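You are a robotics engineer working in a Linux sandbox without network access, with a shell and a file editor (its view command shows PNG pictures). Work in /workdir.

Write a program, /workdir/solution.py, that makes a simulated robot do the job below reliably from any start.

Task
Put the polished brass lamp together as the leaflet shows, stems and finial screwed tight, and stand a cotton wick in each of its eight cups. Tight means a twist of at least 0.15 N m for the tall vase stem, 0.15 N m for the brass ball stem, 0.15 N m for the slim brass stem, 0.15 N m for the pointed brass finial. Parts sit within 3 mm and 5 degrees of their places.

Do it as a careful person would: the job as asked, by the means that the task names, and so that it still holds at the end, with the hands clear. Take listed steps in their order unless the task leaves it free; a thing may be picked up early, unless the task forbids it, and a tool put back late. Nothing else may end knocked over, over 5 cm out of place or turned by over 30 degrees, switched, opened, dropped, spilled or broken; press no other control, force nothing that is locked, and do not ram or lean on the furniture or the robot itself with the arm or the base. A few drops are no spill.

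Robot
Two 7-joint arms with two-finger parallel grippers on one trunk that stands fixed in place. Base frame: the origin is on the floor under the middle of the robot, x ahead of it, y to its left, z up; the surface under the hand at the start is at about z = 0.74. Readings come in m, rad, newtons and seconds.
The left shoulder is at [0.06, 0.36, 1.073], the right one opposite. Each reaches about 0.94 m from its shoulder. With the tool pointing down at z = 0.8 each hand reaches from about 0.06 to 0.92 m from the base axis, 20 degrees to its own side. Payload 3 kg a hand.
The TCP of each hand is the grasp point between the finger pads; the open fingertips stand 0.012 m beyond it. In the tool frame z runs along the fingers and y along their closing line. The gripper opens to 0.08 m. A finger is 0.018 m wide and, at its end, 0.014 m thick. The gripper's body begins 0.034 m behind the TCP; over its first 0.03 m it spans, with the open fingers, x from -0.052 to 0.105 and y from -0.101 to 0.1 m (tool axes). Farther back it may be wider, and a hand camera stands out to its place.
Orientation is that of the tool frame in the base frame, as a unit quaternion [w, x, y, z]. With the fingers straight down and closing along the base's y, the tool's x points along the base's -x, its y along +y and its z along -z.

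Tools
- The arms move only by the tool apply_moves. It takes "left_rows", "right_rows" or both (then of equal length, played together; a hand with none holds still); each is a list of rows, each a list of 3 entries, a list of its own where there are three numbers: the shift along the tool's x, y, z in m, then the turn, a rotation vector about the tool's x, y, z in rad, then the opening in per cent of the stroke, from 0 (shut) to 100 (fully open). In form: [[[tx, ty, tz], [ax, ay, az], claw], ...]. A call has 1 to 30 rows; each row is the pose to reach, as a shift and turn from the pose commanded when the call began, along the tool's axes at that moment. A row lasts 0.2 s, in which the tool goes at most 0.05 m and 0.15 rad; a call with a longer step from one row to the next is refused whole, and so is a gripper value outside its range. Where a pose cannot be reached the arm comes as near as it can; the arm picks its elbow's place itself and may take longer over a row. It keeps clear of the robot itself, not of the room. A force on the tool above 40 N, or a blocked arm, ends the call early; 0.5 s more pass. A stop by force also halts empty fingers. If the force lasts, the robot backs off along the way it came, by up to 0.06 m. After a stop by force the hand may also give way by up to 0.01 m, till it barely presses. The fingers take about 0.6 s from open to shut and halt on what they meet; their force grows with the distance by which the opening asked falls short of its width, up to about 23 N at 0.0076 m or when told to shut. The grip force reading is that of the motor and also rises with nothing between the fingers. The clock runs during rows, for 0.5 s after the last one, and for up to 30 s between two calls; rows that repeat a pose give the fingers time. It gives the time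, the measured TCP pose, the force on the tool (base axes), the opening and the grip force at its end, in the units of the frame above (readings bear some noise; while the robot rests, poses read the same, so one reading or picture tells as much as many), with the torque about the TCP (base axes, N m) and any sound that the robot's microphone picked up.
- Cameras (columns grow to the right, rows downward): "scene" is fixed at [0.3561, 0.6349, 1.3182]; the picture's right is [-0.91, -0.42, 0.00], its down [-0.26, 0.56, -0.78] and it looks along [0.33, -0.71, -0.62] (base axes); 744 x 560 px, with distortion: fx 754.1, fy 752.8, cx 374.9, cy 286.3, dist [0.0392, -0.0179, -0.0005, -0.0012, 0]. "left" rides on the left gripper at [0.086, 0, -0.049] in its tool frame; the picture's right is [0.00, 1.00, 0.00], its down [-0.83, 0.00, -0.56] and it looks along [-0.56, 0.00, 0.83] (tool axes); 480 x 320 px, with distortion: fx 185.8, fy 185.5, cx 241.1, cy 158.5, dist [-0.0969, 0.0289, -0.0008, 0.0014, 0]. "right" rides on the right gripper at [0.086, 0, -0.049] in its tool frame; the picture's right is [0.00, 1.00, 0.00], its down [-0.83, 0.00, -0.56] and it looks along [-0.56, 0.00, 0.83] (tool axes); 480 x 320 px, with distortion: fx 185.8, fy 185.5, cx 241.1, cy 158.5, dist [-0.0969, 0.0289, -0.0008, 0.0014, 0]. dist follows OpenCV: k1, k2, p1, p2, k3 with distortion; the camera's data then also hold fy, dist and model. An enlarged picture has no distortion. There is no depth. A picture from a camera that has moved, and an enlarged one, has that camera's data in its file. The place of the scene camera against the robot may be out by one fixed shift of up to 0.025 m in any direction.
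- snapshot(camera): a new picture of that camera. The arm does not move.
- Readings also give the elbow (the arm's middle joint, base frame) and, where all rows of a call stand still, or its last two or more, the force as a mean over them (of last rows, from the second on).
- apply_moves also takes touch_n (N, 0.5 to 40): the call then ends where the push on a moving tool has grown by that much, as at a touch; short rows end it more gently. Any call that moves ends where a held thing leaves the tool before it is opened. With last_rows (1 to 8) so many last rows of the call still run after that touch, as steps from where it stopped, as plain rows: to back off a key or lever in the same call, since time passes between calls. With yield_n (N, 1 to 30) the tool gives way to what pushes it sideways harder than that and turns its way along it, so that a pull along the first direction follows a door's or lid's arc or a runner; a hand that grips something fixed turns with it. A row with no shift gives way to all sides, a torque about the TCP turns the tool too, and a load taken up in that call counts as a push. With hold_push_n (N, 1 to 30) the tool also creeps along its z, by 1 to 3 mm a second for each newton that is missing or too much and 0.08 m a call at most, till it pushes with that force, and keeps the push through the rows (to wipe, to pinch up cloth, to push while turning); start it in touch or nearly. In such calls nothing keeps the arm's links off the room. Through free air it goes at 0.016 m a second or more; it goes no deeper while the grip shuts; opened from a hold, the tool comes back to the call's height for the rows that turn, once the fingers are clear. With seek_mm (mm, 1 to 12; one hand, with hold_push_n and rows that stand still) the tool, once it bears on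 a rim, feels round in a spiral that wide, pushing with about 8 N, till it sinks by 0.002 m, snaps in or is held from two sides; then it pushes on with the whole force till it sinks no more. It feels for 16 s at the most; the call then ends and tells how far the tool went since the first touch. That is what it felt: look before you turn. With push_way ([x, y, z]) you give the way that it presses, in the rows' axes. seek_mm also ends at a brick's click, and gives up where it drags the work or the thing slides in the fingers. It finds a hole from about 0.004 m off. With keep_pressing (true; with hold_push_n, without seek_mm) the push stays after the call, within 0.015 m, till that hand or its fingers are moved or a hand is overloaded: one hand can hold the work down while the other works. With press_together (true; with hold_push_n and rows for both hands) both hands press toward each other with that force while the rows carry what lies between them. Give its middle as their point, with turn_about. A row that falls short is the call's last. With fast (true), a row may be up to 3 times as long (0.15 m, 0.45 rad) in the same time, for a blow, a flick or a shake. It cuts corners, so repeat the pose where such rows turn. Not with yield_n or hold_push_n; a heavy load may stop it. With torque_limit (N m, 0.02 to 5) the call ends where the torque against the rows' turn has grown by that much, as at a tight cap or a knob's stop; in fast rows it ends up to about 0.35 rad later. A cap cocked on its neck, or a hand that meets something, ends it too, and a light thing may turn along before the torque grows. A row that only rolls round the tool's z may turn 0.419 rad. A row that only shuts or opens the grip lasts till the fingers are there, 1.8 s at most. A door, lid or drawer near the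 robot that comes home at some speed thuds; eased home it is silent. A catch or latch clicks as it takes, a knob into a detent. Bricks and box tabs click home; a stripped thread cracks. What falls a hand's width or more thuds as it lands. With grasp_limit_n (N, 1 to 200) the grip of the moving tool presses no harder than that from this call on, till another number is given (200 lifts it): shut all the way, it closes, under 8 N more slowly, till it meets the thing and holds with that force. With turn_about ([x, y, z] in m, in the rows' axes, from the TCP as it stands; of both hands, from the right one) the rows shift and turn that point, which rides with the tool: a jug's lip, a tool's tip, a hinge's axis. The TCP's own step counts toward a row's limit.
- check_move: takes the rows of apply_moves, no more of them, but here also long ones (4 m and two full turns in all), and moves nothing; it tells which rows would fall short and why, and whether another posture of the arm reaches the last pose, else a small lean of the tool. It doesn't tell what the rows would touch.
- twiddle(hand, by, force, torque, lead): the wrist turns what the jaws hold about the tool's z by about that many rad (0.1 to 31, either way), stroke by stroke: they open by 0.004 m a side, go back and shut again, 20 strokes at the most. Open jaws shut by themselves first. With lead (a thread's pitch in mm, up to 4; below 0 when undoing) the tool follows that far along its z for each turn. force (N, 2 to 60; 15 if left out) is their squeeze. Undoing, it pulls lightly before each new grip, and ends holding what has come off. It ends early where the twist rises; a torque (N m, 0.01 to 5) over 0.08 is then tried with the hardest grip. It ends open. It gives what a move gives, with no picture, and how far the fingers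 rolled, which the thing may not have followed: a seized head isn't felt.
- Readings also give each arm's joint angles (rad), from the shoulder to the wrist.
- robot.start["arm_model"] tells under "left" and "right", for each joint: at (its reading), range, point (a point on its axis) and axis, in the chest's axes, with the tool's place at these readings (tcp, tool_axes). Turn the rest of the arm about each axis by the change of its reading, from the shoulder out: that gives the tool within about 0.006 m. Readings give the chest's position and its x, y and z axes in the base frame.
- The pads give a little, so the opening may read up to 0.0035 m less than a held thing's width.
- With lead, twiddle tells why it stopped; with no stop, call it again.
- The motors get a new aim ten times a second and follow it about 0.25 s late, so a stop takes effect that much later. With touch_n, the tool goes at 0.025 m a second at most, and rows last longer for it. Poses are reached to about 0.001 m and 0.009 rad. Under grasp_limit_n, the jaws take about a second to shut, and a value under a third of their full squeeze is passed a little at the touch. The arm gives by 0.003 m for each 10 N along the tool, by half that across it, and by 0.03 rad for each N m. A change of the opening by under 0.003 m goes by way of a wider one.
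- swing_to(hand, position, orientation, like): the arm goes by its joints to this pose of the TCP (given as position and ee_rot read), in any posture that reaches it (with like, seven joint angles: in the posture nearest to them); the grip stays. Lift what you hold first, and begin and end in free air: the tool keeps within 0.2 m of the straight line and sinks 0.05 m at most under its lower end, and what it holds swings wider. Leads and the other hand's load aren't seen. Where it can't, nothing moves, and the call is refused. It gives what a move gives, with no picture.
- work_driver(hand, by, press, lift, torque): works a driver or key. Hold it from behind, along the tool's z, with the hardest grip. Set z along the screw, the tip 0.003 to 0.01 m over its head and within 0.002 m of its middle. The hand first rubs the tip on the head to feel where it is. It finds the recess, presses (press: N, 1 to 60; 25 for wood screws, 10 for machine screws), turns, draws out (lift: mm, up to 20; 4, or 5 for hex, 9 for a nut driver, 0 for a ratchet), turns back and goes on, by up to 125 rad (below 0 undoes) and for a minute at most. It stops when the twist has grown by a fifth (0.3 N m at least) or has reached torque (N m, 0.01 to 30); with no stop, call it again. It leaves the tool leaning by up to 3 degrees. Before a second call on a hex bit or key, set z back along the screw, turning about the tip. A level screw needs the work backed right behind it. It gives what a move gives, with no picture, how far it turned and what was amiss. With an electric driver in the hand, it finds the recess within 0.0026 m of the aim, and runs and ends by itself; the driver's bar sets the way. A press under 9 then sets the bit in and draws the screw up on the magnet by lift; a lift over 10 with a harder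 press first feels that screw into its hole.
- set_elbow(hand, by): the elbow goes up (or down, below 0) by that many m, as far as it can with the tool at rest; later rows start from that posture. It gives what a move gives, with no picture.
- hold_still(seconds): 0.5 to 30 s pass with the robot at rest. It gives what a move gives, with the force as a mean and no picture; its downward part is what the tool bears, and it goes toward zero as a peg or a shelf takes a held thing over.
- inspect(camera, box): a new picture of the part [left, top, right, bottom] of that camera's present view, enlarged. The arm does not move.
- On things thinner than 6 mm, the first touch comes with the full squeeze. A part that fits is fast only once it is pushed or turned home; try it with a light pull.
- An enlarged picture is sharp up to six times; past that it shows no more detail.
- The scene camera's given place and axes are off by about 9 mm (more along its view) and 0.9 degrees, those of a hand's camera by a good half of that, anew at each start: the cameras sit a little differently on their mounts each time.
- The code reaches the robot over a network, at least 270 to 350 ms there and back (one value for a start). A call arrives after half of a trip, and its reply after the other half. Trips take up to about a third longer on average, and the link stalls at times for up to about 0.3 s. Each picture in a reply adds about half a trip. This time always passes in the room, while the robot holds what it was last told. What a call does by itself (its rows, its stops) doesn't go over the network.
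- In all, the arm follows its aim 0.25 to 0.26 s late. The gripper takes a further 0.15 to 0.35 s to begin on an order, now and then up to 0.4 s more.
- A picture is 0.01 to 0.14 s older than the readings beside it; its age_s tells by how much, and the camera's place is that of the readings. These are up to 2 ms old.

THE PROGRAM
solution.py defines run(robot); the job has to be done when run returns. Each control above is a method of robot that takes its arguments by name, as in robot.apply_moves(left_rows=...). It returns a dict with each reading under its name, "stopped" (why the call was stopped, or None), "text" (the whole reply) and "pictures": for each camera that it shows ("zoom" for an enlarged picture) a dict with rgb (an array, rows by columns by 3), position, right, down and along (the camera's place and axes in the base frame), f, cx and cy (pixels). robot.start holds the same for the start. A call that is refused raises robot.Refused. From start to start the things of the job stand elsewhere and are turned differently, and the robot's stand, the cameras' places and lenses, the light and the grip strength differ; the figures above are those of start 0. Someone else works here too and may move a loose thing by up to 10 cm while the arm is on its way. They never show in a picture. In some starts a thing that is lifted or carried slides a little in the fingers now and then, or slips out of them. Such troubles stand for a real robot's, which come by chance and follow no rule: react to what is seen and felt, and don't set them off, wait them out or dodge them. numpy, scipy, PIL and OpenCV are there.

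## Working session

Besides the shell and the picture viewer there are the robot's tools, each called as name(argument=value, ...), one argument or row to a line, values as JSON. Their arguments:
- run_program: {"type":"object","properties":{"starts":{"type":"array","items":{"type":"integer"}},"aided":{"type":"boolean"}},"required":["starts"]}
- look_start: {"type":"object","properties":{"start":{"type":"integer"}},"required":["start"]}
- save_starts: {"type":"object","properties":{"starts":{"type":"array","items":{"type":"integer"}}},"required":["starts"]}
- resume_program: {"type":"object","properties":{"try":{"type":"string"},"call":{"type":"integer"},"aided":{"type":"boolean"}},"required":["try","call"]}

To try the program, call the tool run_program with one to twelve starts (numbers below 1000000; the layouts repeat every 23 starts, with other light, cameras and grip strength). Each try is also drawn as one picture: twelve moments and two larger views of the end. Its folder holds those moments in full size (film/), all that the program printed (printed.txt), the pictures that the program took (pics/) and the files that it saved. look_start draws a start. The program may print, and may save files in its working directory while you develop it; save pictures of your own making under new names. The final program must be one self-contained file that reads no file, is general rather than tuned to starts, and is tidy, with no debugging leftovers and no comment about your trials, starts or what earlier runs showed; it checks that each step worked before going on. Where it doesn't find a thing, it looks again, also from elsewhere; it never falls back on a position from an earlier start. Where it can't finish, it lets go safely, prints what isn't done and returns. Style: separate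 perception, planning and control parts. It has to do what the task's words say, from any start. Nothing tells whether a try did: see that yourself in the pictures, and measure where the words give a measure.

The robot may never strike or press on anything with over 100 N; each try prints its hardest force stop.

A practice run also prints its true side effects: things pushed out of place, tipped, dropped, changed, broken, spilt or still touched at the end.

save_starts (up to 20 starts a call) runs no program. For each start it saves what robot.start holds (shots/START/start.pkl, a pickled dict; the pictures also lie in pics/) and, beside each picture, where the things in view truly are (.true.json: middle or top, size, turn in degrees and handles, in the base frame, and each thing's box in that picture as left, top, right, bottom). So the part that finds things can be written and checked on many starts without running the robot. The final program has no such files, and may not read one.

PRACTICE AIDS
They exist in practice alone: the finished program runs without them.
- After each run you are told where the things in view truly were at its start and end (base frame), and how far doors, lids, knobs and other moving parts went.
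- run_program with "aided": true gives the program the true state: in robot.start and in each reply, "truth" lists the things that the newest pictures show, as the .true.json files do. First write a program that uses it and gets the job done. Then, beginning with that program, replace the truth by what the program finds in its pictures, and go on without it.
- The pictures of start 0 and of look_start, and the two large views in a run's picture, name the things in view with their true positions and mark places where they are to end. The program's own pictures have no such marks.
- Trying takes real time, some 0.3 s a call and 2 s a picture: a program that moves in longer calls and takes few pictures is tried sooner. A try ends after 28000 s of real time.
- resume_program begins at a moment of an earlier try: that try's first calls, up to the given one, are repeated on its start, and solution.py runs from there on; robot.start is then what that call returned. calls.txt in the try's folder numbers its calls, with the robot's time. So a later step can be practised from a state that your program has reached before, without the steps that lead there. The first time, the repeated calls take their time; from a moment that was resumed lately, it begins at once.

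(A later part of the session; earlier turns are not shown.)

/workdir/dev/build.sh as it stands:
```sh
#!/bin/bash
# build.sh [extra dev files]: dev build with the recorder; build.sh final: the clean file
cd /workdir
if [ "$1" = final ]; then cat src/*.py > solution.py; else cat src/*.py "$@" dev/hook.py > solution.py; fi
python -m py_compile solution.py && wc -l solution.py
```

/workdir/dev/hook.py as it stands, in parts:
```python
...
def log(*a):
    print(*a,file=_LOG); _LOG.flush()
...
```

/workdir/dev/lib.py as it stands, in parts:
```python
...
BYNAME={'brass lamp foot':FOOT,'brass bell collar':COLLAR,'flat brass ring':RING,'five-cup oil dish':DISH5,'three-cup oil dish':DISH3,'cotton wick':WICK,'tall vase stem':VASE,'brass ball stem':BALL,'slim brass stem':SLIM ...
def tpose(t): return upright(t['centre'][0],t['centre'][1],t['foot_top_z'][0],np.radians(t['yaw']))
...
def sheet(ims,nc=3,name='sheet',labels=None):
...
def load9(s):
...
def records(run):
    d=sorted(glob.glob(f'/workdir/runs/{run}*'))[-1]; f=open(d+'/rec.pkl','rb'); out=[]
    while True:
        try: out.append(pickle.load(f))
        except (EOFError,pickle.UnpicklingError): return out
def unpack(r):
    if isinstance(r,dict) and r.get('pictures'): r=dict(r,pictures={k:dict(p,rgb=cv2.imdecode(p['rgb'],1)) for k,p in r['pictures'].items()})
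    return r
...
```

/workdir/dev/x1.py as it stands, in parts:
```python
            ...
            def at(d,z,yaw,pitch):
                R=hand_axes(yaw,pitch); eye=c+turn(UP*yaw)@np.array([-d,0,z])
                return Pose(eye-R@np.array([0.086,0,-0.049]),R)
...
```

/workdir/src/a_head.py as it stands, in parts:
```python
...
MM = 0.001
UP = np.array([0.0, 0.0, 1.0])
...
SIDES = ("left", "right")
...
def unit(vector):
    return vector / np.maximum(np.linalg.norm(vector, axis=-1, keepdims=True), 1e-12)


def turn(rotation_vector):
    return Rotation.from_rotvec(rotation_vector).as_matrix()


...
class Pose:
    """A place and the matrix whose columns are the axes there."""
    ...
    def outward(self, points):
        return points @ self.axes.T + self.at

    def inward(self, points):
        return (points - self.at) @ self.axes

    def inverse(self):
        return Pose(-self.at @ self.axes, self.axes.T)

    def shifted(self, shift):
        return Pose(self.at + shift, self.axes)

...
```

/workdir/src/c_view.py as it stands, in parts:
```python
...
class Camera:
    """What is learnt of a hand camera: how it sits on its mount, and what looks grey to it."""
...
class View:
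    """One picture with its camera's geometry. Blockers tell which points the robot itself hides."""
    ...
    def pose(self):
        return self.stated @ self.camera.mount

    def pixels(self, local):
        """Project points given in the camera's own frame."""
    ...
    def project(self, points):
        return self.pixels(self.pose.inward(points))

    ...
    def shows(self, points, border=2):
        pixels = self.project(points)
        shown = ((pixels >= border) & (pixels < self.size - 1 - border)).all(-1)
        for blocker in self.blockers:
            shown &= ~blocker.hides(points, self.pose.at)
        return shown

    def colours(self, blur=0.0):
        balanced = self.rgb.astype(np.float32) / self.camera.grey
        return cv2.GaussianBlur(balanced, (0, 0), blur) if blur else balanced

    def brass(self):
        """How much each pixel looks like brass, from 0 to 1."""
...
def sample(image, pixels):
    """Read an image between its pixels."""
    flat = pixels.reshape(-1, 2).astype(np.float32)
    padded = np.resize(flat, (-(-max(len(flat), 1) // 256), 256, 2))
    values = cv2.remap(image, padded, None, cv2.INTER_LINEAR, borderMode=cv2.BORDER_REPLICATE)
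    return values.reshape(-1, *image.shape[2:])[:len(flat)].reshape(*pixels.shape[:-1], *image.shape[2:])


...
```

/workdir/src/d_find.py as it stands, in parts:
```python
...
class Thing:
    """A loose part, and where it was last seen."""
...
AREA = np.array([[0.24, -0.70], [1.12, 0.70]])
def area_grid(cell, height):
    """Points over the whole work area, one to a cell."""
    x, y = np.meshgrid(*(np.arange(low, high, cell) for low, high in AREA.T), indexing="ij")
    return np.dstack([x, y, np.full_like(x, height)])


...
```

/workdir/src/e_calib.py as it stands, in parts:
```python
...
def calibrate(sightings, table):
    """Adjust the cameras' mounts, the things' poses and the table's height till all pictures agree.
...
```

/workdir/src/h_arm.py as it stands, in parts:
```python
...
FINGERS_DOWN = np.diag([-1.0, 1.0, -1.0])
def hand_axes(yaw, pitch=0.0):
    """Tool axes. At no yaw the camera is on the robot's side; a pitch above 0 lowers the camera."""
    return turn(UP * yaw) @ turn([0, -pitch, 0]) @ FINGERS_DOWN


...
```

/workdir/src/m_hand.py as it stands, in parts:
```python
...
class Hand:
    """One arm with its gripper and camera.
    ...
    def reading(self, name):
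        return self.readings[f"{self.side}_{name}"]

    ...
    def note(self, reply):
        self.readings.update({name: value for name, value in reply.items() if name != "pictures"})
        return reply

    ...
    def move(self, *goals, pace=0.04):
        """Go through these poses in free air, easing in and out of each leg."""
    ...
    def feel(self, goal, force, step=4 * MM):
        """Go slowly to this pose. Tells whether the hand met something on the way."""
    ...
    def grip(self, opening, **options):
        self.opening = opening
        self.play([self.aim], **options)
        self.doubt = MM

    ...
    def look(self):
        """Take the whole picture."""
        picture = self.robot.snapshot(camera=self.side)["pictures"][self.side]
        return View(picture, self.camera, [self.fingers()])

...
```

```bash
cd /workdir; cat > dev/t6.py <<'E'
exec(open('/workdir/dev/lib.py').read())
R=records('010')
def P(r,c): q=r[c+'_ee_rot']; return Pose(np.array(r[c+'_position']),Rotation.from_quat(q[1:]+q[:1]).as_matrix())
st=unpack(R[0][2])
nom={c:P(st,c).inverse()@View(st['pictures'][c],Camera()).stated for c in SIDES}
print({c:n.at*1000 for c,n in nom.items()})
cmd={c:Pose(P(st,c).at,FINGERS_DOWN) for c in SIDES}
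print([k for k in R[1][2] if k!='pictures'])
out=[]
for i,(name,kw,r,tag) in enumerate(R):
    if name=='apply_moves':
        c='left' if 'left_rows' in kw else 'right'; row=kw[c+'_rows'][-1]
        cmd[c]=cmd[c]@Pose(np.array(row[0]),turn(row[1]))
        if r['stopped']: print('stop',i,r['stopped'][:80]); cmd[c]=P(r,c)
        if i+1<len(R) and R[i+1][0] in('inspect','snapshot'):
            v=View(list(unpack(R[i+1][2])['pictures'].values())[0],Camera()); t=v.stated@nom[c].inverse()
            out.append(np.r_[(P(r,c).at-cmd[c].at)*1000,(t.at-cmd[c].at)*1000,Rotation.from_matrix(t.axes@cmd[c].axes.T).as_rotvec()*1000])
            if len(out)<22: print(i,c[0],out[-1].round(1))
out=np.array(out)[3:30]; print(out.mean(0),out.std(0))
E
python dev/t6.py
```

```text
{'left': array([ 85.3,   0.1, -47.8]), 'right': array([ 86.1,   0.7, -47.4])}
['stopped', 'text', 'taken', 'truth']
3 l [ 0.3  0.  -0.7 -0.1 -0.3 -0.8 -0.1  0.2  0.1]
5 l [1.3 0.2 2.6 1.4 0.  2.6 0.2 0.3 0. ]
7 l [ 0.9 -0.   0.7  0.5  0.1  0.5 -0.1  0.2 -0.3]
10 r [ 1.4 -0.4  0.1  1.2 -0.3  0.2 -0.   0.5  0.4]
12 r [ 0.4  0.7 -1.2  0.3  0.5 -1.3  0.3 -0.   0.3]
14 r [-0.   1.6 -1.9 -0.1  1.5 -0.8  0.  -0.3  0.5]
17 l [-0.8 -0.7 -1.6 -0.8 -0.6 -1.3 -0.2  0.4  0.1]
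19 l [-0.4  0.2  0.   0.1 -0.8 -0.2 -5.3 -0.5 -0.9]
21 l [ 0.3 -0.5  0.3  0.5  0.   0.2 -0.3 -2.2  1.6]
23 l [ 0.   0.7  1.5  0.2  0.4  1.   4.4 -0.6 -3.1]
25 l [1.3 0.4 1.2 0.8 1.7 0.5 0.4 1.1 0.6]
27 l [ 0.8  0.8  0.   0.9  0.8 -0.1  2.   1.8 -3.1]
29 l [-0.5  0.8  2.1 -0.2 -0.2  1.   1.9 -2.7 -3.3]
31 l [-0.   1.  -0.8  0.3  1.3 -0.7  1.  -1.7  2. ]
33 l [-0.1  0.  -0.1 -0.2 -0.1 -0.2 -0.3 -1.4 -0.9]
35 l [-0.4  0.3 -0.5 -0.4  1.4 -0.9  6.6 -1.  -0.7]
37 l [ 0.6  1.9 -0.9  0.5  1.7 -0.7  2.6 -0.7  1.6]
39 l [ 1.3  0.6  1.4  1.7 -0.1  1.4 -2.4 -3.2  0.6]
41 l [-0.  -0.   0.5 -0.1  0.7  0.2  1.5 -1.7  3.3]
43 l [ 0.3 -0.2 -0.2  0.2 -0.7  0.   0.9  2.7  0.7]
45 l [ 0.2  0.3  0.6 -0.3 -0.1  0.1 -1.8 -0.2  0.4]
stop 135 stopped in row 3 (right hand): the held thing left the tool; the commanded pose 
[ 30.4481  -5.693  -16.8408  30.4505  -5.723  -16.912   44.397   69.5817 158.3745] [ 78.6428  23.4808  40.9784  78.6104  23.5203  40.9066  92.443  147.042  332.9412]
```

```bash
cd /workdir; cat > src/f_stereo.py <<'E'

class Plain:
    """A whole picture made grey and free of distortion, for matching with others."""

    WINDOW = (5, 5)

    def __init__(self, view):
        self.pose = view.pose
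        self.size = tuple(int(n) for n in view.size)
        focal = 0.92 * view.focal[0]
        self.matrix = np.array([[focal, 0, self.size[0] / 2], [0, focal, self.size[1] / 2], [0, 0, 1]])
        columns, rows = np.meshgrid(np.arange(self.size[0]), np.arange(self.size[1]))
        local = np.dstack([columns, rows, np.ones_like(rows)]) @ np.linalg.inv(self.matrix).T
        self.rays = (local @ self.pose.axes.T).astype(np.float32)
        self.grey = sample(np.log(view.colours(0.6).mean(2) + 30), view.pixels(local))
        self.usable = view.shows(self.pose.outward(local)).astype(np.uint8)
        self.usable = cv2.erode(self.usable, np.ones(self.WINDOW, np.uint8), borderValue=0)
        self.grey -= cv2.GaussianBlur(self.grey, (0, 0), 4)
        self.mean = cv2.blur(self.grey, self.WINDOW)
        self.spread = np.sqrt(np.maximum(cv2.blur(self.grey ** 2, self.WINDOW) - self.mean ** 2, 0))

    def likeness(self, other, height, chosen):
        """How alike the two pictures are at the chosen pixels, if these lie at this height. Also where that is known."""
        shift = np.outer(self.pose.at - other.pose.at, UP) / (height - self.pose.at[2])
        warp = other.matrix @ other.pose.axes.T @ (np.eye(3) + shift) @ self.pose.axes @ np.linalg.inv(self.matrix)
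        grey = cv2.warpPerspective(other.grey, warp, self.size, flags=cv2.INTER_LINEAR | cv2.WARP_INVERSE_MAP)
        known = cv2.warpPerspective(other.usable, warp, self.size, flags=cv2.INTER_NEAREST | cv2.WARP_INVERSE_MAP)
        mean, square, product = (cv2.blur(image, self.WINDOW).ravel()[chosen]
                                 for image in (grey, grey * grey, grey * self.grey))
        spread = np.sqrt(np.maximum(square - mean ** 2, 0) + 1e-4)
        likeness = (product - mean * self.mean.ravel()[chosen]) / (spread * self.spread.ravel()[chosen])
        return np.maximum(likeness, 0), known.ravel()[chosen]

    def points(self, others, table):
        """Sweep a level plane upward and place each edge of the picture where the others match it best."""
        rays = self.rays.reshape(-1, 3)
        chosen = np.flatnonzero((self.spread.ravel() > 0.03) & (self.usable.ravel() > 0) & (rays[:, 2] < -0.2))
        depth = self.pose.at[2] - table
        heights = self.pose.at[2] - 1 / np.linspace(1 / (depth + 0.01), 1 / 0.08, 170)
        heights = heights[np.unique(np.round(heights / (3 * MM)), return_index=True)[1]]
        scores = np.zeros((len(heights), len(chosen)), np.float32)
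        for row, height in zip(scores, heights):
            likeness, known = np.array([self.likeness(other, height, chosen) for other in others]).swapaxes(0, 1)
            row[:] = ((likeness * known).sum(0) + 0.3) / (known.sum(0) + 0.8) * (known.sum(0) >= 2)
        best = scores.argmax(0)
        apart = abs(heights[:, None] - heights[best]) > 0.015
        sure = scores.max(0) > np.maximum(0.6, (scores * apart).max(0) + 0.06)
        rays = rays[chosen[sure]]
        return self.pose.at + rays * ((heights[best[sure]] - self.pose.at[2]) / rays[:, 2])[:, None]


def stereo_points(views, table):
    """Points on the edges of all that stands on the table, kept where several pictures agree on them."""
    plains = [Plain(view) for view in views]
    clouds = []
    for plain in plains:
        def unlikeness(other, plain=plain):
            apart = np.linalg.norm(other.pose.at - plain.pose.at)
            return apart + 0.15 * np.linalg.norm(other.pose.axes[:, 2] - plain.pose.axes[:, 2]) + (apart < 0.03)

        cloud = plain.points(sorted(plains, key=unlikeness)[:5], table)
        clouds.append(cloud[((cloud[:, :2] > AREA[0]) & (cloud[:, :2] < AREA[1])).all(1)])
    points = np.concatenate(clouds)
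    agreed = sum(np.isfinite(cKDTree(cloud).query(points, k=[2], distance_upper_bound=6 * MM)[0][:, 0])
                 for cloud in clouds)
    return points[agreed >= 3]

E
cat >> dev/lib.py <<'E'
def cal9(s):
    T,S,cams=load9(s)
    th={t['name']:Thing(BYNAME[t['name']],tpose(t)) for t in T if 'wick' not in t['name']}
    sg=[(x['view'],th[x['tag'].split(' ',1)[1]]) for x in S if x['tag'].startswith(('zoom','cal')) and 'wick' not in x['tag']]
    return T,S,cams,th,calibrate(sg,.74)
def topview(P,tb=.74,k=2.):
    im=np.zeros((int(880/k),int(1400/k),3),np.uint8); P=P[np.argsort(P[:,2])]
    h=np.clip((P[:,2]-tb)/.32,0,1); c=cv2.applyColorMap((h*255).astype(np.uint8)[:,None],cv2.COLORMAP_TURBO)[:,0,::-1]
    r=np.clip(((1.12-P[:,0])*1000/k).astype(int),0,im.shape[0]-1); q=np.clip(((.7-P[:,1])*1000/k).astype(int),0,im.shape[1]-1)
    im[r,q]=c
    return im
E
cat > dev/t7.py <<'E'
exec(open('/workdir/dev/lib.py').read())
import time
ims=[]
for s in (7,16,18):
    T,S,cams,th,tb=cal9(s); t0=time.time()
    P=stereo_points([x['view'] for x in S if x['tag']=='survey'],tb); print(len(P),time.time()-t0)
    ims.append(topview(P))
    im=np.zeros_like(ims[-1]); im[np.clip(((1.15-P[:,2])*1000).astype(int),0,439),np.clip(((P[:,0]-.42)*1000).astype(int),0,699)]=np.where(P[:,1:2]<-.33,(255,120,0),(0,255,255)); ims.append(im)
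    np.save(f'/workdir/tmp/P{s}.npy',P)
sheet(ims,2)
E
python dev/t7.py
```

```text
242398 48.976290225982666
254129 41.848055362701416
250625 40.30788588523865
```

View /workdir/tmp/sheet.png

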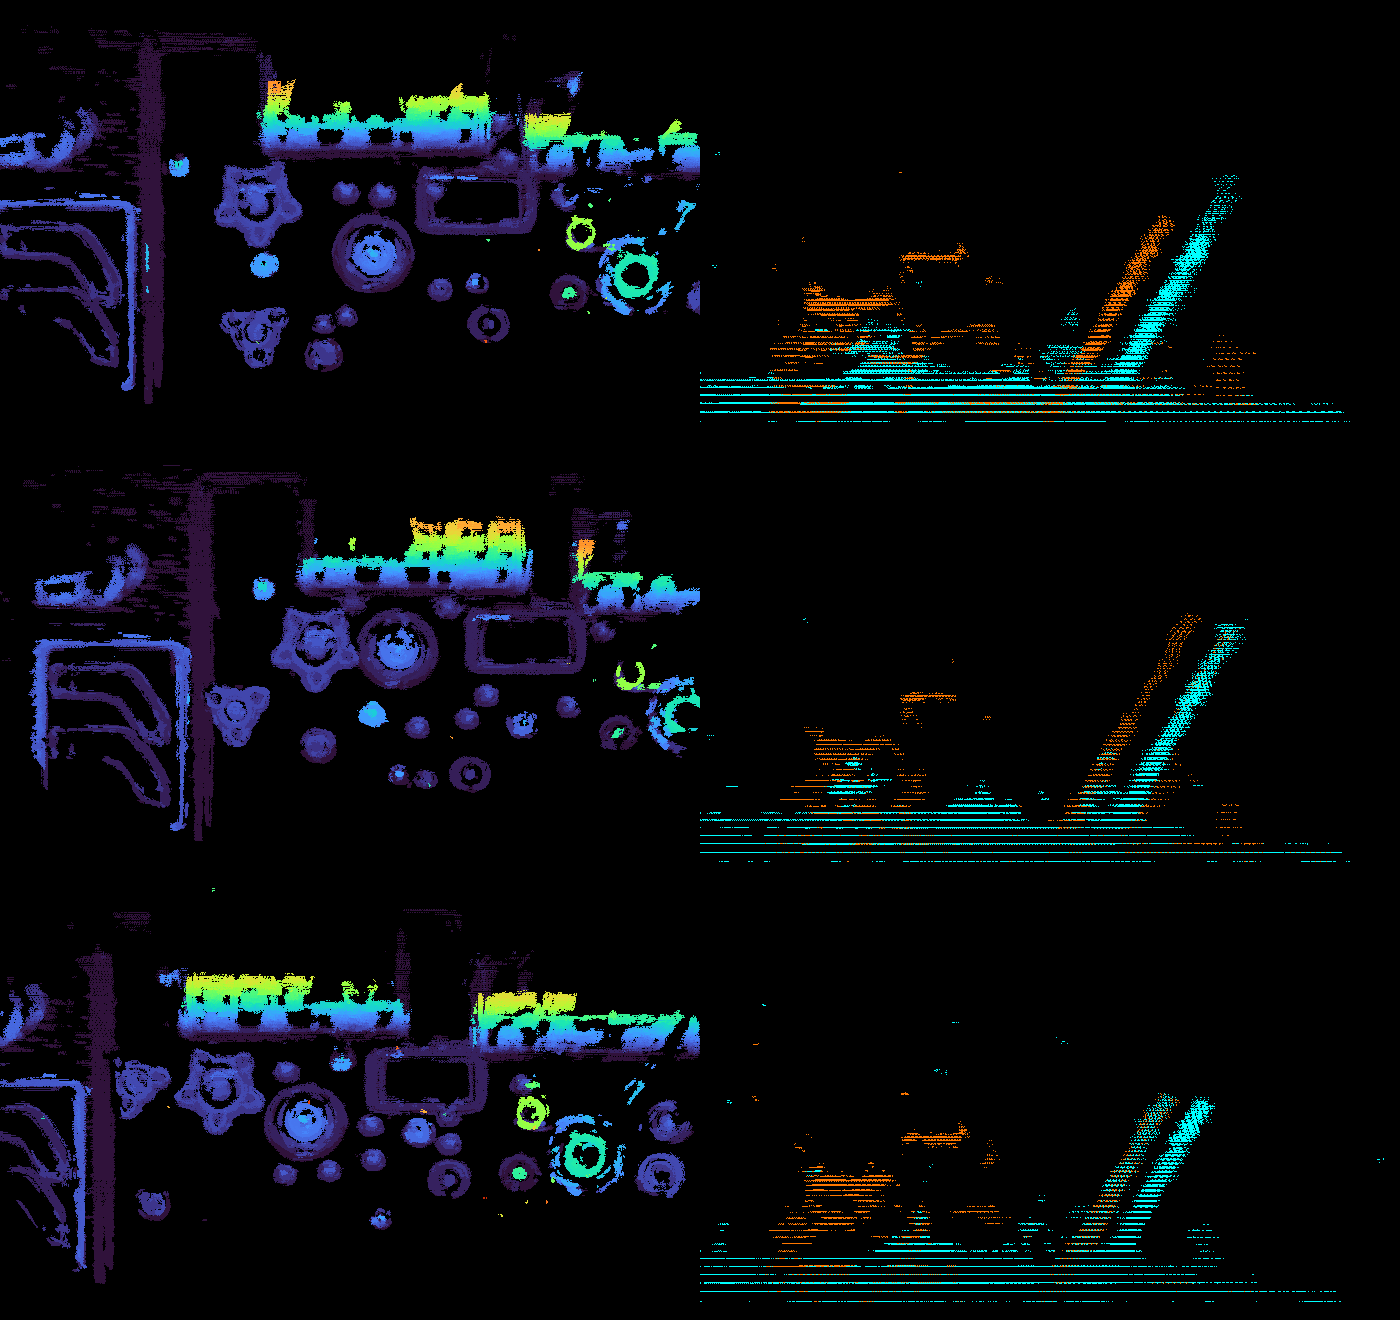

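```bash
cd /workdir; python - <<'E'
s=open('src/f_stereo.py').read()
s=s.replace("""        chosen = np.flatnonzero((self.spread.ravel() > 0.03) & (self.usable.ravel() > 0) & (rays[:, 2] < -0.2))
""","""        edges = cv2.Canny(np.clip(128 + 200 * self.grey, 0, 255).astype(np.uint8), 25, 50, L2gradient=True)
        chosen = np.flatnonzero(((edges > 0) & (self.spread > 0.025) & (self.usable > 0)).ravel() & (rays[:, 2] < -0.2))
""")
s=s.replace("""        heights = self.pose.at[2] - 1 / np.linspace(1 / (depth + 0.01), 1 / 0.08, 170)
        heights = heights[np.unique(np.round(heights / (3 * MM)), return_index=True)[1]]
""","""        heights = self.pose.at[2] - np.geomspace(depth + 0.015, 0.11, 70)
""")
s=s.replace("""        best = scores.argmax(0)
""","""        best = scores[1:-1].argmax(0) + 1
        below, peak, above = (scores[best + step, np.arange(len(chosen))] for step in (-1, 0, 1))
        fraction = np.clip(0.5 * (above - below) / np.maximum(2 * peak - below - above, 1e-6), -0.5, 0.5)
        found = np.interp(best + fraction, np.arange(len(heights)), heights)
""")
s=s.replace("sure = scores.max(0) > np","sure = peak > np").replace("((heights[best[sure]] - self","((found[sure] - self")
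s=s.replace("distance_upper_bound=6 * MM","distance_upper_bound=5 * MM")
s+='''
def find_boards(points, table):
    """Leaflets that lean on their stands. Each is a pose on its lower edge (z out of its face), and its width."""
    boards = []
    chance = np.random.default_rng(0)
    points = points[points[:, 2] > table + 0.025]
    while len(points) > 300:
        trios = points[cKDTree(points).query(points[chance.integers(len(points), size=600)], k=300)[1]]
        trios = trios[np.arange(600)[:, None], chance.integers(100, 300, size=(600, 3))]
        normals = unit(np.cross(trios[:, 1] - trios[:, 0], trios[:, 2] - trios[:, 0]))
        normals *= np.sign(normals[:, 2:])
        counts = [(abs((points - trio[0]) @ normal) < 3 * MM).sum() * (0.25 < normal[2] < 0.75)
                  for trio, normal in zip(trios, normals)]
        middle, normal = trios[np.argmax(counts), 0], normals[np.argmax(counts)]
        for width in (4 * MM, 3 * MM, 3 * MM, 2.5 * MM):
            across = unit(np.cross(UP, normal))
            near = points[abs((points - middle) @ normal) < width]
            places = np.sort(near @ across)
            run = max(np.split(places, np.flatnonzero(np.diff(places) > 0.025) + 1), key=len)
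            near = near[(near @ across >= run[0]) & (near @ across <= run[-1])]
            if len(near) < 300:
                return boards
            middle = near.mean(0)
            normal = np.linalg.svd(near - middle, full_matrices=False)[2][2]
            normal *= np.sign(normal[2])
        low, high = np.quantile((near - middle) @ across, [0.002, 0.998])
        slope = np.cross(normal, across)
        if high - low < 0.12 or not 0.25 < normal[2] < 0.75 or np.ptp(near @ slope) < 0.08:
            return boards
        foot = middle + across * (low + high) / 2 + slope * (table - middle[2]) / slope[2]
        boards.append((Pose(foot, np.c_[across, slope, normal]), high - low + 4 * MM))
        points = points[~on_board(points, *boards[-1])]
    return boards


def on_board(points, pose, width):
    local = pose.inward(points)
    return (abs(local[:, 0]) < width / 2 + 8 * MM) & (local[:, 2] < 0.012)


def wick_spots(views, table):
    """Places where a small white thing seems to stand, the likeliest first."""
    cell = 2 * MM
    grid = area_grid(cell, table + 0.011)
    responses, weights = [], []
    for view in views:
        light = sample(np.log(view.colours().min(2) + 20), view.project(grid))
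        inner, outer = cv2.GaussianBlur(light, (0, 0), 1.8), cv2.GaussianBlur(light, (0, 0), 1.0)
        around = [ndimage.shift(outer, 0.016 / cell * np.array([np.cos(a), np.sin(a)]), order=0, mode="nearest")
                  for a in np.arange(10) * np.pi / 5]
        responses.append(np.clip(inner - np.sort(around, axis=0)[-3], 0, 0.5) * (1 - sample(view.brass(), view.project(grid))))
        weights.append(view.shows(grid) * unit(view.pose.at - grid)[..., 2] ** 2)
    score = (np.array(responses) * weights).sum(0) / np.maximum(np.sum(weights, axis=0), 0.6)
    peaks = np.argwhere((score == ndimage.maximum_filter(score, 11)) & (score > 0.025))
    peaks = peaks[np.argsort(-score[tuple(peaks.T)])]
    return [grid[i, j] * (1, 1, 0) + UP * table for i, j in peaks], score[tuple(peaks.T)]

'''
open('src/f_stereo.py','w').write(s)
E
cat > dev/t8.py <<'E'
exec(open('/workdir/dev/lib.py').read())
import time
ims=[]
for s in (0,1,2,3,7,13,16,18):
    T,S,cams,th,tb=cal9(s); t0=time.time(); V=[x['view'] for x in S if x['tag']=='survey']
    sp,sc=wick_spots(V,tb); W=np.array([t['centre'][:2] for t in T if 'wick' in t['name']])
    print(s,len(sp),round(time.time()-t0,1),' '.join(f"{c:.2f}"+('*' if np.linalg.norm(W-p[:2],axis=1).min()<.006 else f'({p[0]:.2f},{p[1]:.2f})') for p,c in list(zip(sp,sc))[:16]))
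    if s in(3,7,16,18):
        t0=time.time(); P=stereo_points(V,tb); B=find_boards(P,tb); print(len(P),time.time()-t0,[(p.at.round(3),p.axes[:,2].round(3),round(w,3)) for p,w in B])
        for b in B: P=P[~on_board(P,*b)]
        im=topview(P)
        for p,w in B:
            q=p.outward(np.array([[-w/2,0,0],[w/2,0,0],[w/2,.3,0],[-w/2,.3,0]])); cv2.polylines(im,[np.c_[(.7-q[:,1])*500,(1.12-q[:,0])*500].astype(np.int32)],True,(255,255,255))
        ims.append(im)
sheet(ims,2)
E
python dev/t8.py
```

```text
0 217 7.6 0.50* 0.50* 0.50* 0.50* 0.50* 0.50* 0.50* 0.50* 0.50* 0.50* 0.50* 0.50* 0.50* 0.50* 0.50(0.51,-0.42) 0.50*
1 250 6.4 0.50* 0.50* 0.50* 0.50* 0.50* 0.50* 0.50* 0.50* 0.50* 0.50* 0.50* 0.50* 0.50* 0.50* 0.50* 0.50*
2 270 5.9 0.50* 0.50(0.49,-0.40) 0.50* 0.50* 0.50* 0.50* 0.50(0.49,-0.41) 0.50* 0.50* 0.50* 0.50* 0.50* 0.50* 0.50* 0.50* 0.50*
3 257 6.2 0.50* 0.50* 0.50* 0.50* 0.50* 0.50* 0.50* 0.50* 0.50* 0.50* 0.50* 0.50* 0.50* 0.50* 0.50* 0.50*
42673 23.664445400238037 [(array([0.923, 0.18 , 0.74 ]), array([-0.866, -0.005,  0.501]), np.float64(0.23)), (array([ 0.874, -0.378,  0.74 ]), array([-0.859,  0.002,  0.511]), np.float64(0.24))]
7 258 6.4 0.50* 0.50* 0.50* 0.50* 0.50* 0.50* 0.50* 0.50* 0.50* 0.50* 0.50* 0.50* 0.50* 0.50* 0.50* 0.50*
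58611 23.237467527389526 [(array([ 0.821, -0.055,  0.738]), array([-0.867, -0.01 ,  0.498]), np.float64(0.436)), (array([ 0.773, -0.53 ,  0.738]), array([-0.862, -0.001,  0.507]), np.float64(0.344))]
13 224 5.9 0.50* 0.50* 0.50* 0.50* 0.50* 0.50* 0.50* 0.50* 0.50* 0.50* 0.50* 0.50* 0.50* 0.50* 0.50* 0.50*
16 269 7.0 0.50* 0.50* 0.50* 0.50* 0.50* 0.50* 0.50* 0.50* 0.50* 0.50* 0.50* 0.50* 0.50* 0.50* 0.50* 0.50(0.74,-0.50)
63966 23.933741092681885 [(array([ 0.823, -0.129,  0.739]), array([-0.869, -0.005,  0.495]), np.float64(0.428)), (array([ 0.772, -0.579,  0.739]), array([-0.859, -0.002,  0.513]), np.float64(0.241))]
18 250 5.7 0.50* 0.50* 0.50* 0.50* 0.50* 0.50* 0.50* 0.50* 0.50* 0.50* 0.50* 0.50* 0.50* 0.50* 0.50* 0.50*
57416 25.57120108604431 [(array([0.814, 0.111, 0.739]), array([-0.862, -0.008,  0.506]), np.float64(0.431)), (array([ 0.775, -0.474,  0.739]), array([-0.867, -0.002,  0.498]), np.float64(0.432))]
```

View /workdir/tmp/sheet.png

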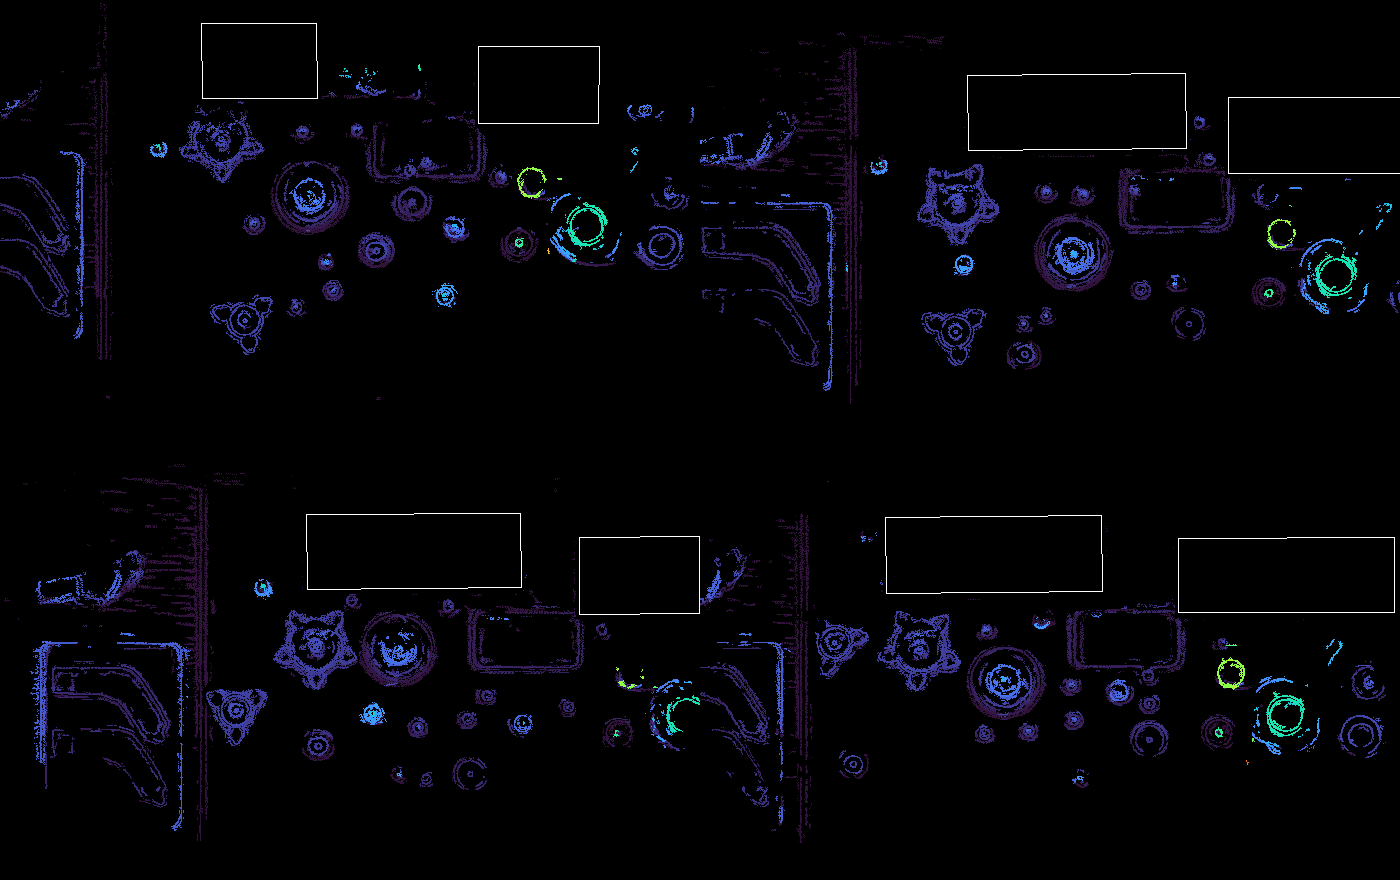

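```bash
cd /workdir; python - <<'E'
s=open('src/f_stereo.py').read()
s=s.replace("""        responses.append(np.clip(inner - np.sort(around, axis=0)[-3], 0, 0.5) * (1 - sample(view.brass(), view.project(grid))))
""","""        contrast = np.maximum(inner - np.sort(around, axis=0)[-3], 0)
        responses.append(contrast / (contrast + 0.3) * (1 - sample(view.brass(), view.project(grid))))
""").replace("score > 0.025","score > 0.08").replace("np.diff(places) > 0.025","np.diff(places) > 0.06")
open('src/f_stereo.py','w').write(s)
E
sed -i 's/if s in(3,7,16,18):/if 0:/; s/^sheet.*//' dev/t8.py; python dev/t8.py
```

```text
0 141 8.1 0.71* 0.71* 0.70* 0.69* 0.68* 0.68* 0.67* 0.65* 0.44(0.86,0.61) 0.37(0.83,-0.53) 0.36(0.82,-0.70) 0.25(0.59,-0.43) 0.24(0.90,0.59) 0.24(0.45,0.48) 0.24(0.93,0.57) 0.23(0.68,-0.68)
1 160 7.4 0.71* 0.70* 0.70* 0.69* 0.69* 0.68* 0.68* 0.40(0.85,0.66) 0.34* 0.33(0.62,-0.58) 0.33(0.58,-0.65) 0.31(0.68,-0.67) 0.29(0.93,0.62) 0.26(0.83,-0.65) 0.26(0.56,-0.66) 0.25(0.57,0.53)
2 166 7.3 0.72* 0.72* 0.70* 0.69* 0.69* 0.68* 0.62* 0.37(0.50,-0.21) 0.36(0.91,0.55) 0.35* 0.27(0.50,0.42) 0.25(0.68,-0.68) 0.24(0.65,-0.49) 0.24(0.91,0.68) 0.23(0.83,0.67) 0.22(0.97,0.52)
3 152 7.6 0.71* 0.70* 0.70* 0.70* 0.70* 0.69* 0.44(0.73,-0.66) 0.42(0.76,-0.64) 0.40* 0.39(0.48,0.21) 0.39(0.73,-0.62) 0.34* 0.28(0.46,0.24) 0.27(0.50,0.58) 0.27(0.88,-0.60) 0.26(0.61,-0.61)
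7 155 8.1 0.72* 0.71* 0.71* 0.69* 0.69* 0.68* 0.52* 0.37(0.78,-0.70) 0.37(0.78,-0.53) 0.36(0.80,0.61) 0.30(0.88,0.57) 0.30* 0.28(0.57,-0.63) 0.27(0.46,0.19) 0.25(0.62,-0.67) 0.23(0.44,0.21)
13 146 7.7 0.72* 0.70* 0.68* 0.68* 0.68* 0.68* 0.68* 0.36(0.85,0.50) 0.30(0.93,0.47) 0.28* 0.28(0.83,-0.63) 0.25(0.44,0.38) 0.24(0.42,0.63) 0.23(0.40,0.62) 0.23(0.90,0.48) 0.23(0.57,-0.55)
16 162 7.2 0.74* 0.73* 0.73* 0.71* 0.69* 0.69* 0.68* 0.66* 0.42(0.45,-0.23) 0.41(0.80,0.50) 0.38(0.78,-0.63) 0.26(0.88,0.47) 0.24(0.58,0.23) 0.24(0.82,-0.08) 0.24(0.86,0.55) 0.23(0.55,-0.53)
18 167 7.2 0.71* 0.71* 0.70* 0.69* 0.69* 0.68* 0.65* 0.50(0.63,-0.66) 0.48* 0.34(0.51,-0.61) 0.33(0.66,-0.64) 0.33(0.63,-0.61) 0.29(0.78,-0.60) 0.29(0.56,-0.52) 0.27(0.88,0.67) 0.25(0.69,0.47)
```

```bash
cd /workdir; cat > dev/x2.py <<'E'
def run(robot):
    rd=dict(robot.start); H={s:Hand(robot,s,rd) for s in SIDES}; L,Rr=H['left'],H['right']
    T={t['name']:np.array(t['centre'][:2]+[.74]) for t in robot.start['truth']}
    D=hand_axes(0)
    Rr.move(Pose(np.array([.4,-.42,1.08]),D))
    c=T['brass lamp foot']; h=L
    h.move(Pose(c+UP*.25,D),Pose(c+UP*.1,D)); h.grip(.03); h.feel(Pose(c+UP*.0605,D),5); h.grip(0)
    h.move(Pose(c+UP*.075,D),pace=.005); robot.hold_still(seconds=1); h.move(Pose(c+UP*.12,D),pace=.02)
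    d=np.array([.66,.13,.74]); R2=hand_axes(-.8)
    h.move(Pose(d+UP*.12,R2),Pose(d+UP*.07,R2),pace=.02); h.feel(Pose(d+UP*.055,R2),8); h.grip(.08); h.move(h.aim.shifted(UP*.2))
    h.move(Pose(np.array([.42,.40,1.0]),D),Pose(np.array([.42,.40,.77]),D)); h.grip(0.02)
    for i in range(2):
        h.feel(Pose(np.array([.42,.40,.745]),D),2,2*MM); h.note(robot.hold_still(seconds=1)); log('TABLE',h.pose.at,h.reading('ft_force')); h.move(Pose(np.array([.42,.40,.762]),D))
    h.grip(.08); h.move(Pose(np.array([.42,.40,1.0]),D))
    c=T['tall vase stem']; h=Rr; R=hand_axes(.5)
    h.move(Pose(c+UP*.25,R))
    for x,y in [(-.02,0),(-.028,0),(-.035,0),(-.042,0),(-.05,0),(-.035,.07),(-.035,-.07),(.035,.07),(.028,0),(.036,0),(.05,0),(.07,0),(.09,0),(.105,0),(.09,.022),(.09,-.03),(.05,.025)]:
        p=c-R@np.array([x,y,0]); h.move(Pose(p+UP*.125,R),Pose(p+UP*.068,R))
        t=h.feel(Pose(p+UP*.016,R),1.5,3*MM); q=h.pose.inward(c+UP*.09)
        log('PROBE',x,y,t,(q*1000).round(1)); h.move(Pose(p+UP*.125,R))
    h.move(Pose(np.array([.45,-.12,1.0]),D))
    for yaw,at,pitch in ((-1.57,[.43,.2,1.02],.85),(-1.57,[.40,.2,1.17],.85)):
        L.move(Pose(np.array(at),hand_axes(yaw,pitch)))
        for ry in (0,1.57,3.0,0): h.move(Pose(np.array([.45,-.12,1.0]),hand_axes(ry))); L.look(); log('ARM',rd['right_joint angles'],rd['right_elbow'])
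E
dev/build.sh dev/x2.py
```

```text
993 solution.py
```

run_program(
  starts=[8],
  aided=true,
)

```text
start 8: the program ran to its end; ended at 37 s after 15 calls; force stops 1, the hardest at 40 N; side effects: none; picture: runs/011_start8/film.png
truly, at the start (base frame, m): brass lamp foot middle [0.645, -0.042, 0.778], turned 92.0 degrees; brass bell collar middle [0.519, 0.152, 0.75], turned 132.0 degrees; flat brass ring middle [0.463, -0.138, 0.747], turned -160.0 degrees; five-cup oil dish middle [0.763, 0.298, 0.754], turned 93.0 degrees; three-cup oil dish middle [0.551, 0.352, 0.754], turned -35.0 degrees; cotton wick middle [0.749, 0.016, 0.757], turned 7.0 degrees; cotton wick middle [0.799, -0.239, 0.757], turned -97.0 degrees; cotton wick middle [0.518, -0.06, 0.757], turned 15.0 degrees; cotton wick middle [0.597, -0.223, 0.757], turned -5.0 degrees; cotton wick middle [0.626, -0.303, 0.757], turned -33.0 degrees; cotton wick middle [0.789, -0.016, 0.757], turned 39.0 degrees; cotton wick middle [0.691, -0.407, 0.757], turned 82.0 degrees; cotton wick middle [0.622, -0.187, 0.757], turned -175.0 degrees; tall vase stem middle [0.393, -0.039, 0.785], turned 147.0 degrees; brass ball stem middle [0.518, -0.343, 0.779], turned 77.0 degrees; slim brass stem middle [0.388, 0.179, 0.79], turned -75.0 degrees
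truly, at the end (base frame, m): brass lamp foot middle [0.661, 0.131, 0.778], turned 47.0 degrees; brass bell collar middle [0.519, 0.152, 0.75], turned 132.0 degrees; flat brass ring middle [0.463, -0.138, 0.747], turned -160.0 degrees; five-cup oil dish middle [0.763, 0.298, 0.754], turned 93.0 degrees; three-cup oil dish middle [0.551, 0.352, 0.754], turned -35.0 degrees; cotton wick middle [0.749, 0.016, 0.757], turned 7.0 degrees; cotton wick middle [0.799, -0.239, 0.757], turned -97.0 degrees; cotton wick middle [0.518, -0.06, 0.757], turned 15.0 degrees; cotton wick middle [0.597, -0.223, 0.757], turned -5.0 degrees; cotton wick middle [0.626, -0.303, 0.757], turned -33.0 degrees; cotton wick middle [0.789, -0.016, 0.757], turned 39.0 degrees; cotton wick middle [0.691, -0.407, 0.757], turned 82.0 degrees; cotton wick middle [0.622, -0.187, 0.757], turned -175.0 degrees; tall vase stem middle [0.393, -0.039, 0.785], turned 147.0 degrees; brass ball stem middle [0.518, -0.343, 0.779], turned 77.0 degrees; slim brass stem middle [0.388, 0.179, 0.79], turned -75.0 degrees
CRASH ^^^^^^^^^^^^^^^^^^^^^^^^^^^^^^^^^^^^^^^^^^^^^^^^^^^
  File "solution.py", line 882, in move
    raise Stopped(stopped)
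<run_path>.Stopped: stopped in row 19 (left hand): the force on the tool passed its limit at 40 N (the readings are from after the stop); the commanded pose is now the measured one
```

```bash
cd /workdir; head -16 runs/011_start8/log.txt | cut -c1-220
```

```text
#1 snapshot {'camera': 'left'} 
#2 snapshot {'camera': 'right'} 
#3 4s apply r n9 [0.3999, -0.4213, 1.0817] [0.0, 0.0, 1.0, 0.0] F [-0.6, -0.4, 0.9] w 0.08 0.0  
#4 8s apply l n16 [0.6459, -0.0436, 0.8388] [0.0, 0.0, 1.0, 0.0] F [-0.7, 0.8, -0.9] w 0.0802 0.1  
#5 10s apply l n1 [0.6461, -0.0431, 0.8391] [0.0, 0.0, 1.0, 0.0] F [-0.1, 0.4, -0.2] w 0.0295 0.1  
#6 13s apply l n10 [0.645, -0.0415, 0.8006] [0.0, 0.0, 1.0, 0.0] F [0.9, 0.5, -0.1] w 0.0295 0.0 {'touch_n': 5} 
#7 14s apply l n1 [0.6449, -0.0418, 0.8008] [0.0, 0.0, 1.0, 0.0] F [-1.2, 0.0, 1.6] w 0.0114 28.2  
#8 17s apply l n5 [0.6444, -0.0413, 0.8161] [0.0, 0.0, 1.0, 0.0] F [0.2, -0.3, -15.6] w 0.0114 28.1  
#9 19s hold_ r n0 [0.4006, -0.421, 1.0812] [0.0, 0.0, 1.0, 0.0] F [0.4, 0.7, 0.0] w 0.08 0.0 {'seconds': 1} 
#10 21s apply l n5 [0.645, -0.0431, 0.8596] [-0.001, 0.0, 1.0, 0.0] F [-0.5, -0.8, -15.8] w 0.0114 28.1  
#11 25s apply l n16 [0.6604, 0.1314, 0.8094] [0.0, 0.39, 0.921, -0.001] F [0.0, 0.7, -15.9] w 0.0114 27.8  
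#12 27s apply l n4 [0.6601, 0.1304, 0.8013] [0.0, 0.39, 0.921, 0.0] F [-0.1, 0.8, -14.0] w 0.0114 28.7 {'touch_n': 8} ["stopped in row 4 (left hand): the force on the tool changed by as much as was asked; the commanded p
#13 30s apply l n1 [0.6594, 0.131, 0.7999] [0.003, 0.39, 0.921, 0.0] F [-0.2, -0.1, 0.0] w 0.0803 0.0  
#14 32s apply l n8 [0.6574, 0.1318, 1.0007] [-0.001, 0.39, 0.921, -0.001] F [0.0, 0.3, 0.0] w 0.0803 0.1  
#15 37s apply l n19 [0.4206, 0.4001, 0.7875] [-0.004, -0.001, 1.0, 0.004] F [-0.1, 0.2, -0.6] w 0.0803 0.1  ['stops so far: 1, the hardest at 40 N', 'stopped in row 19 (left hand): the force on the tool passed its limit 
Traceback (most recent call last):
```

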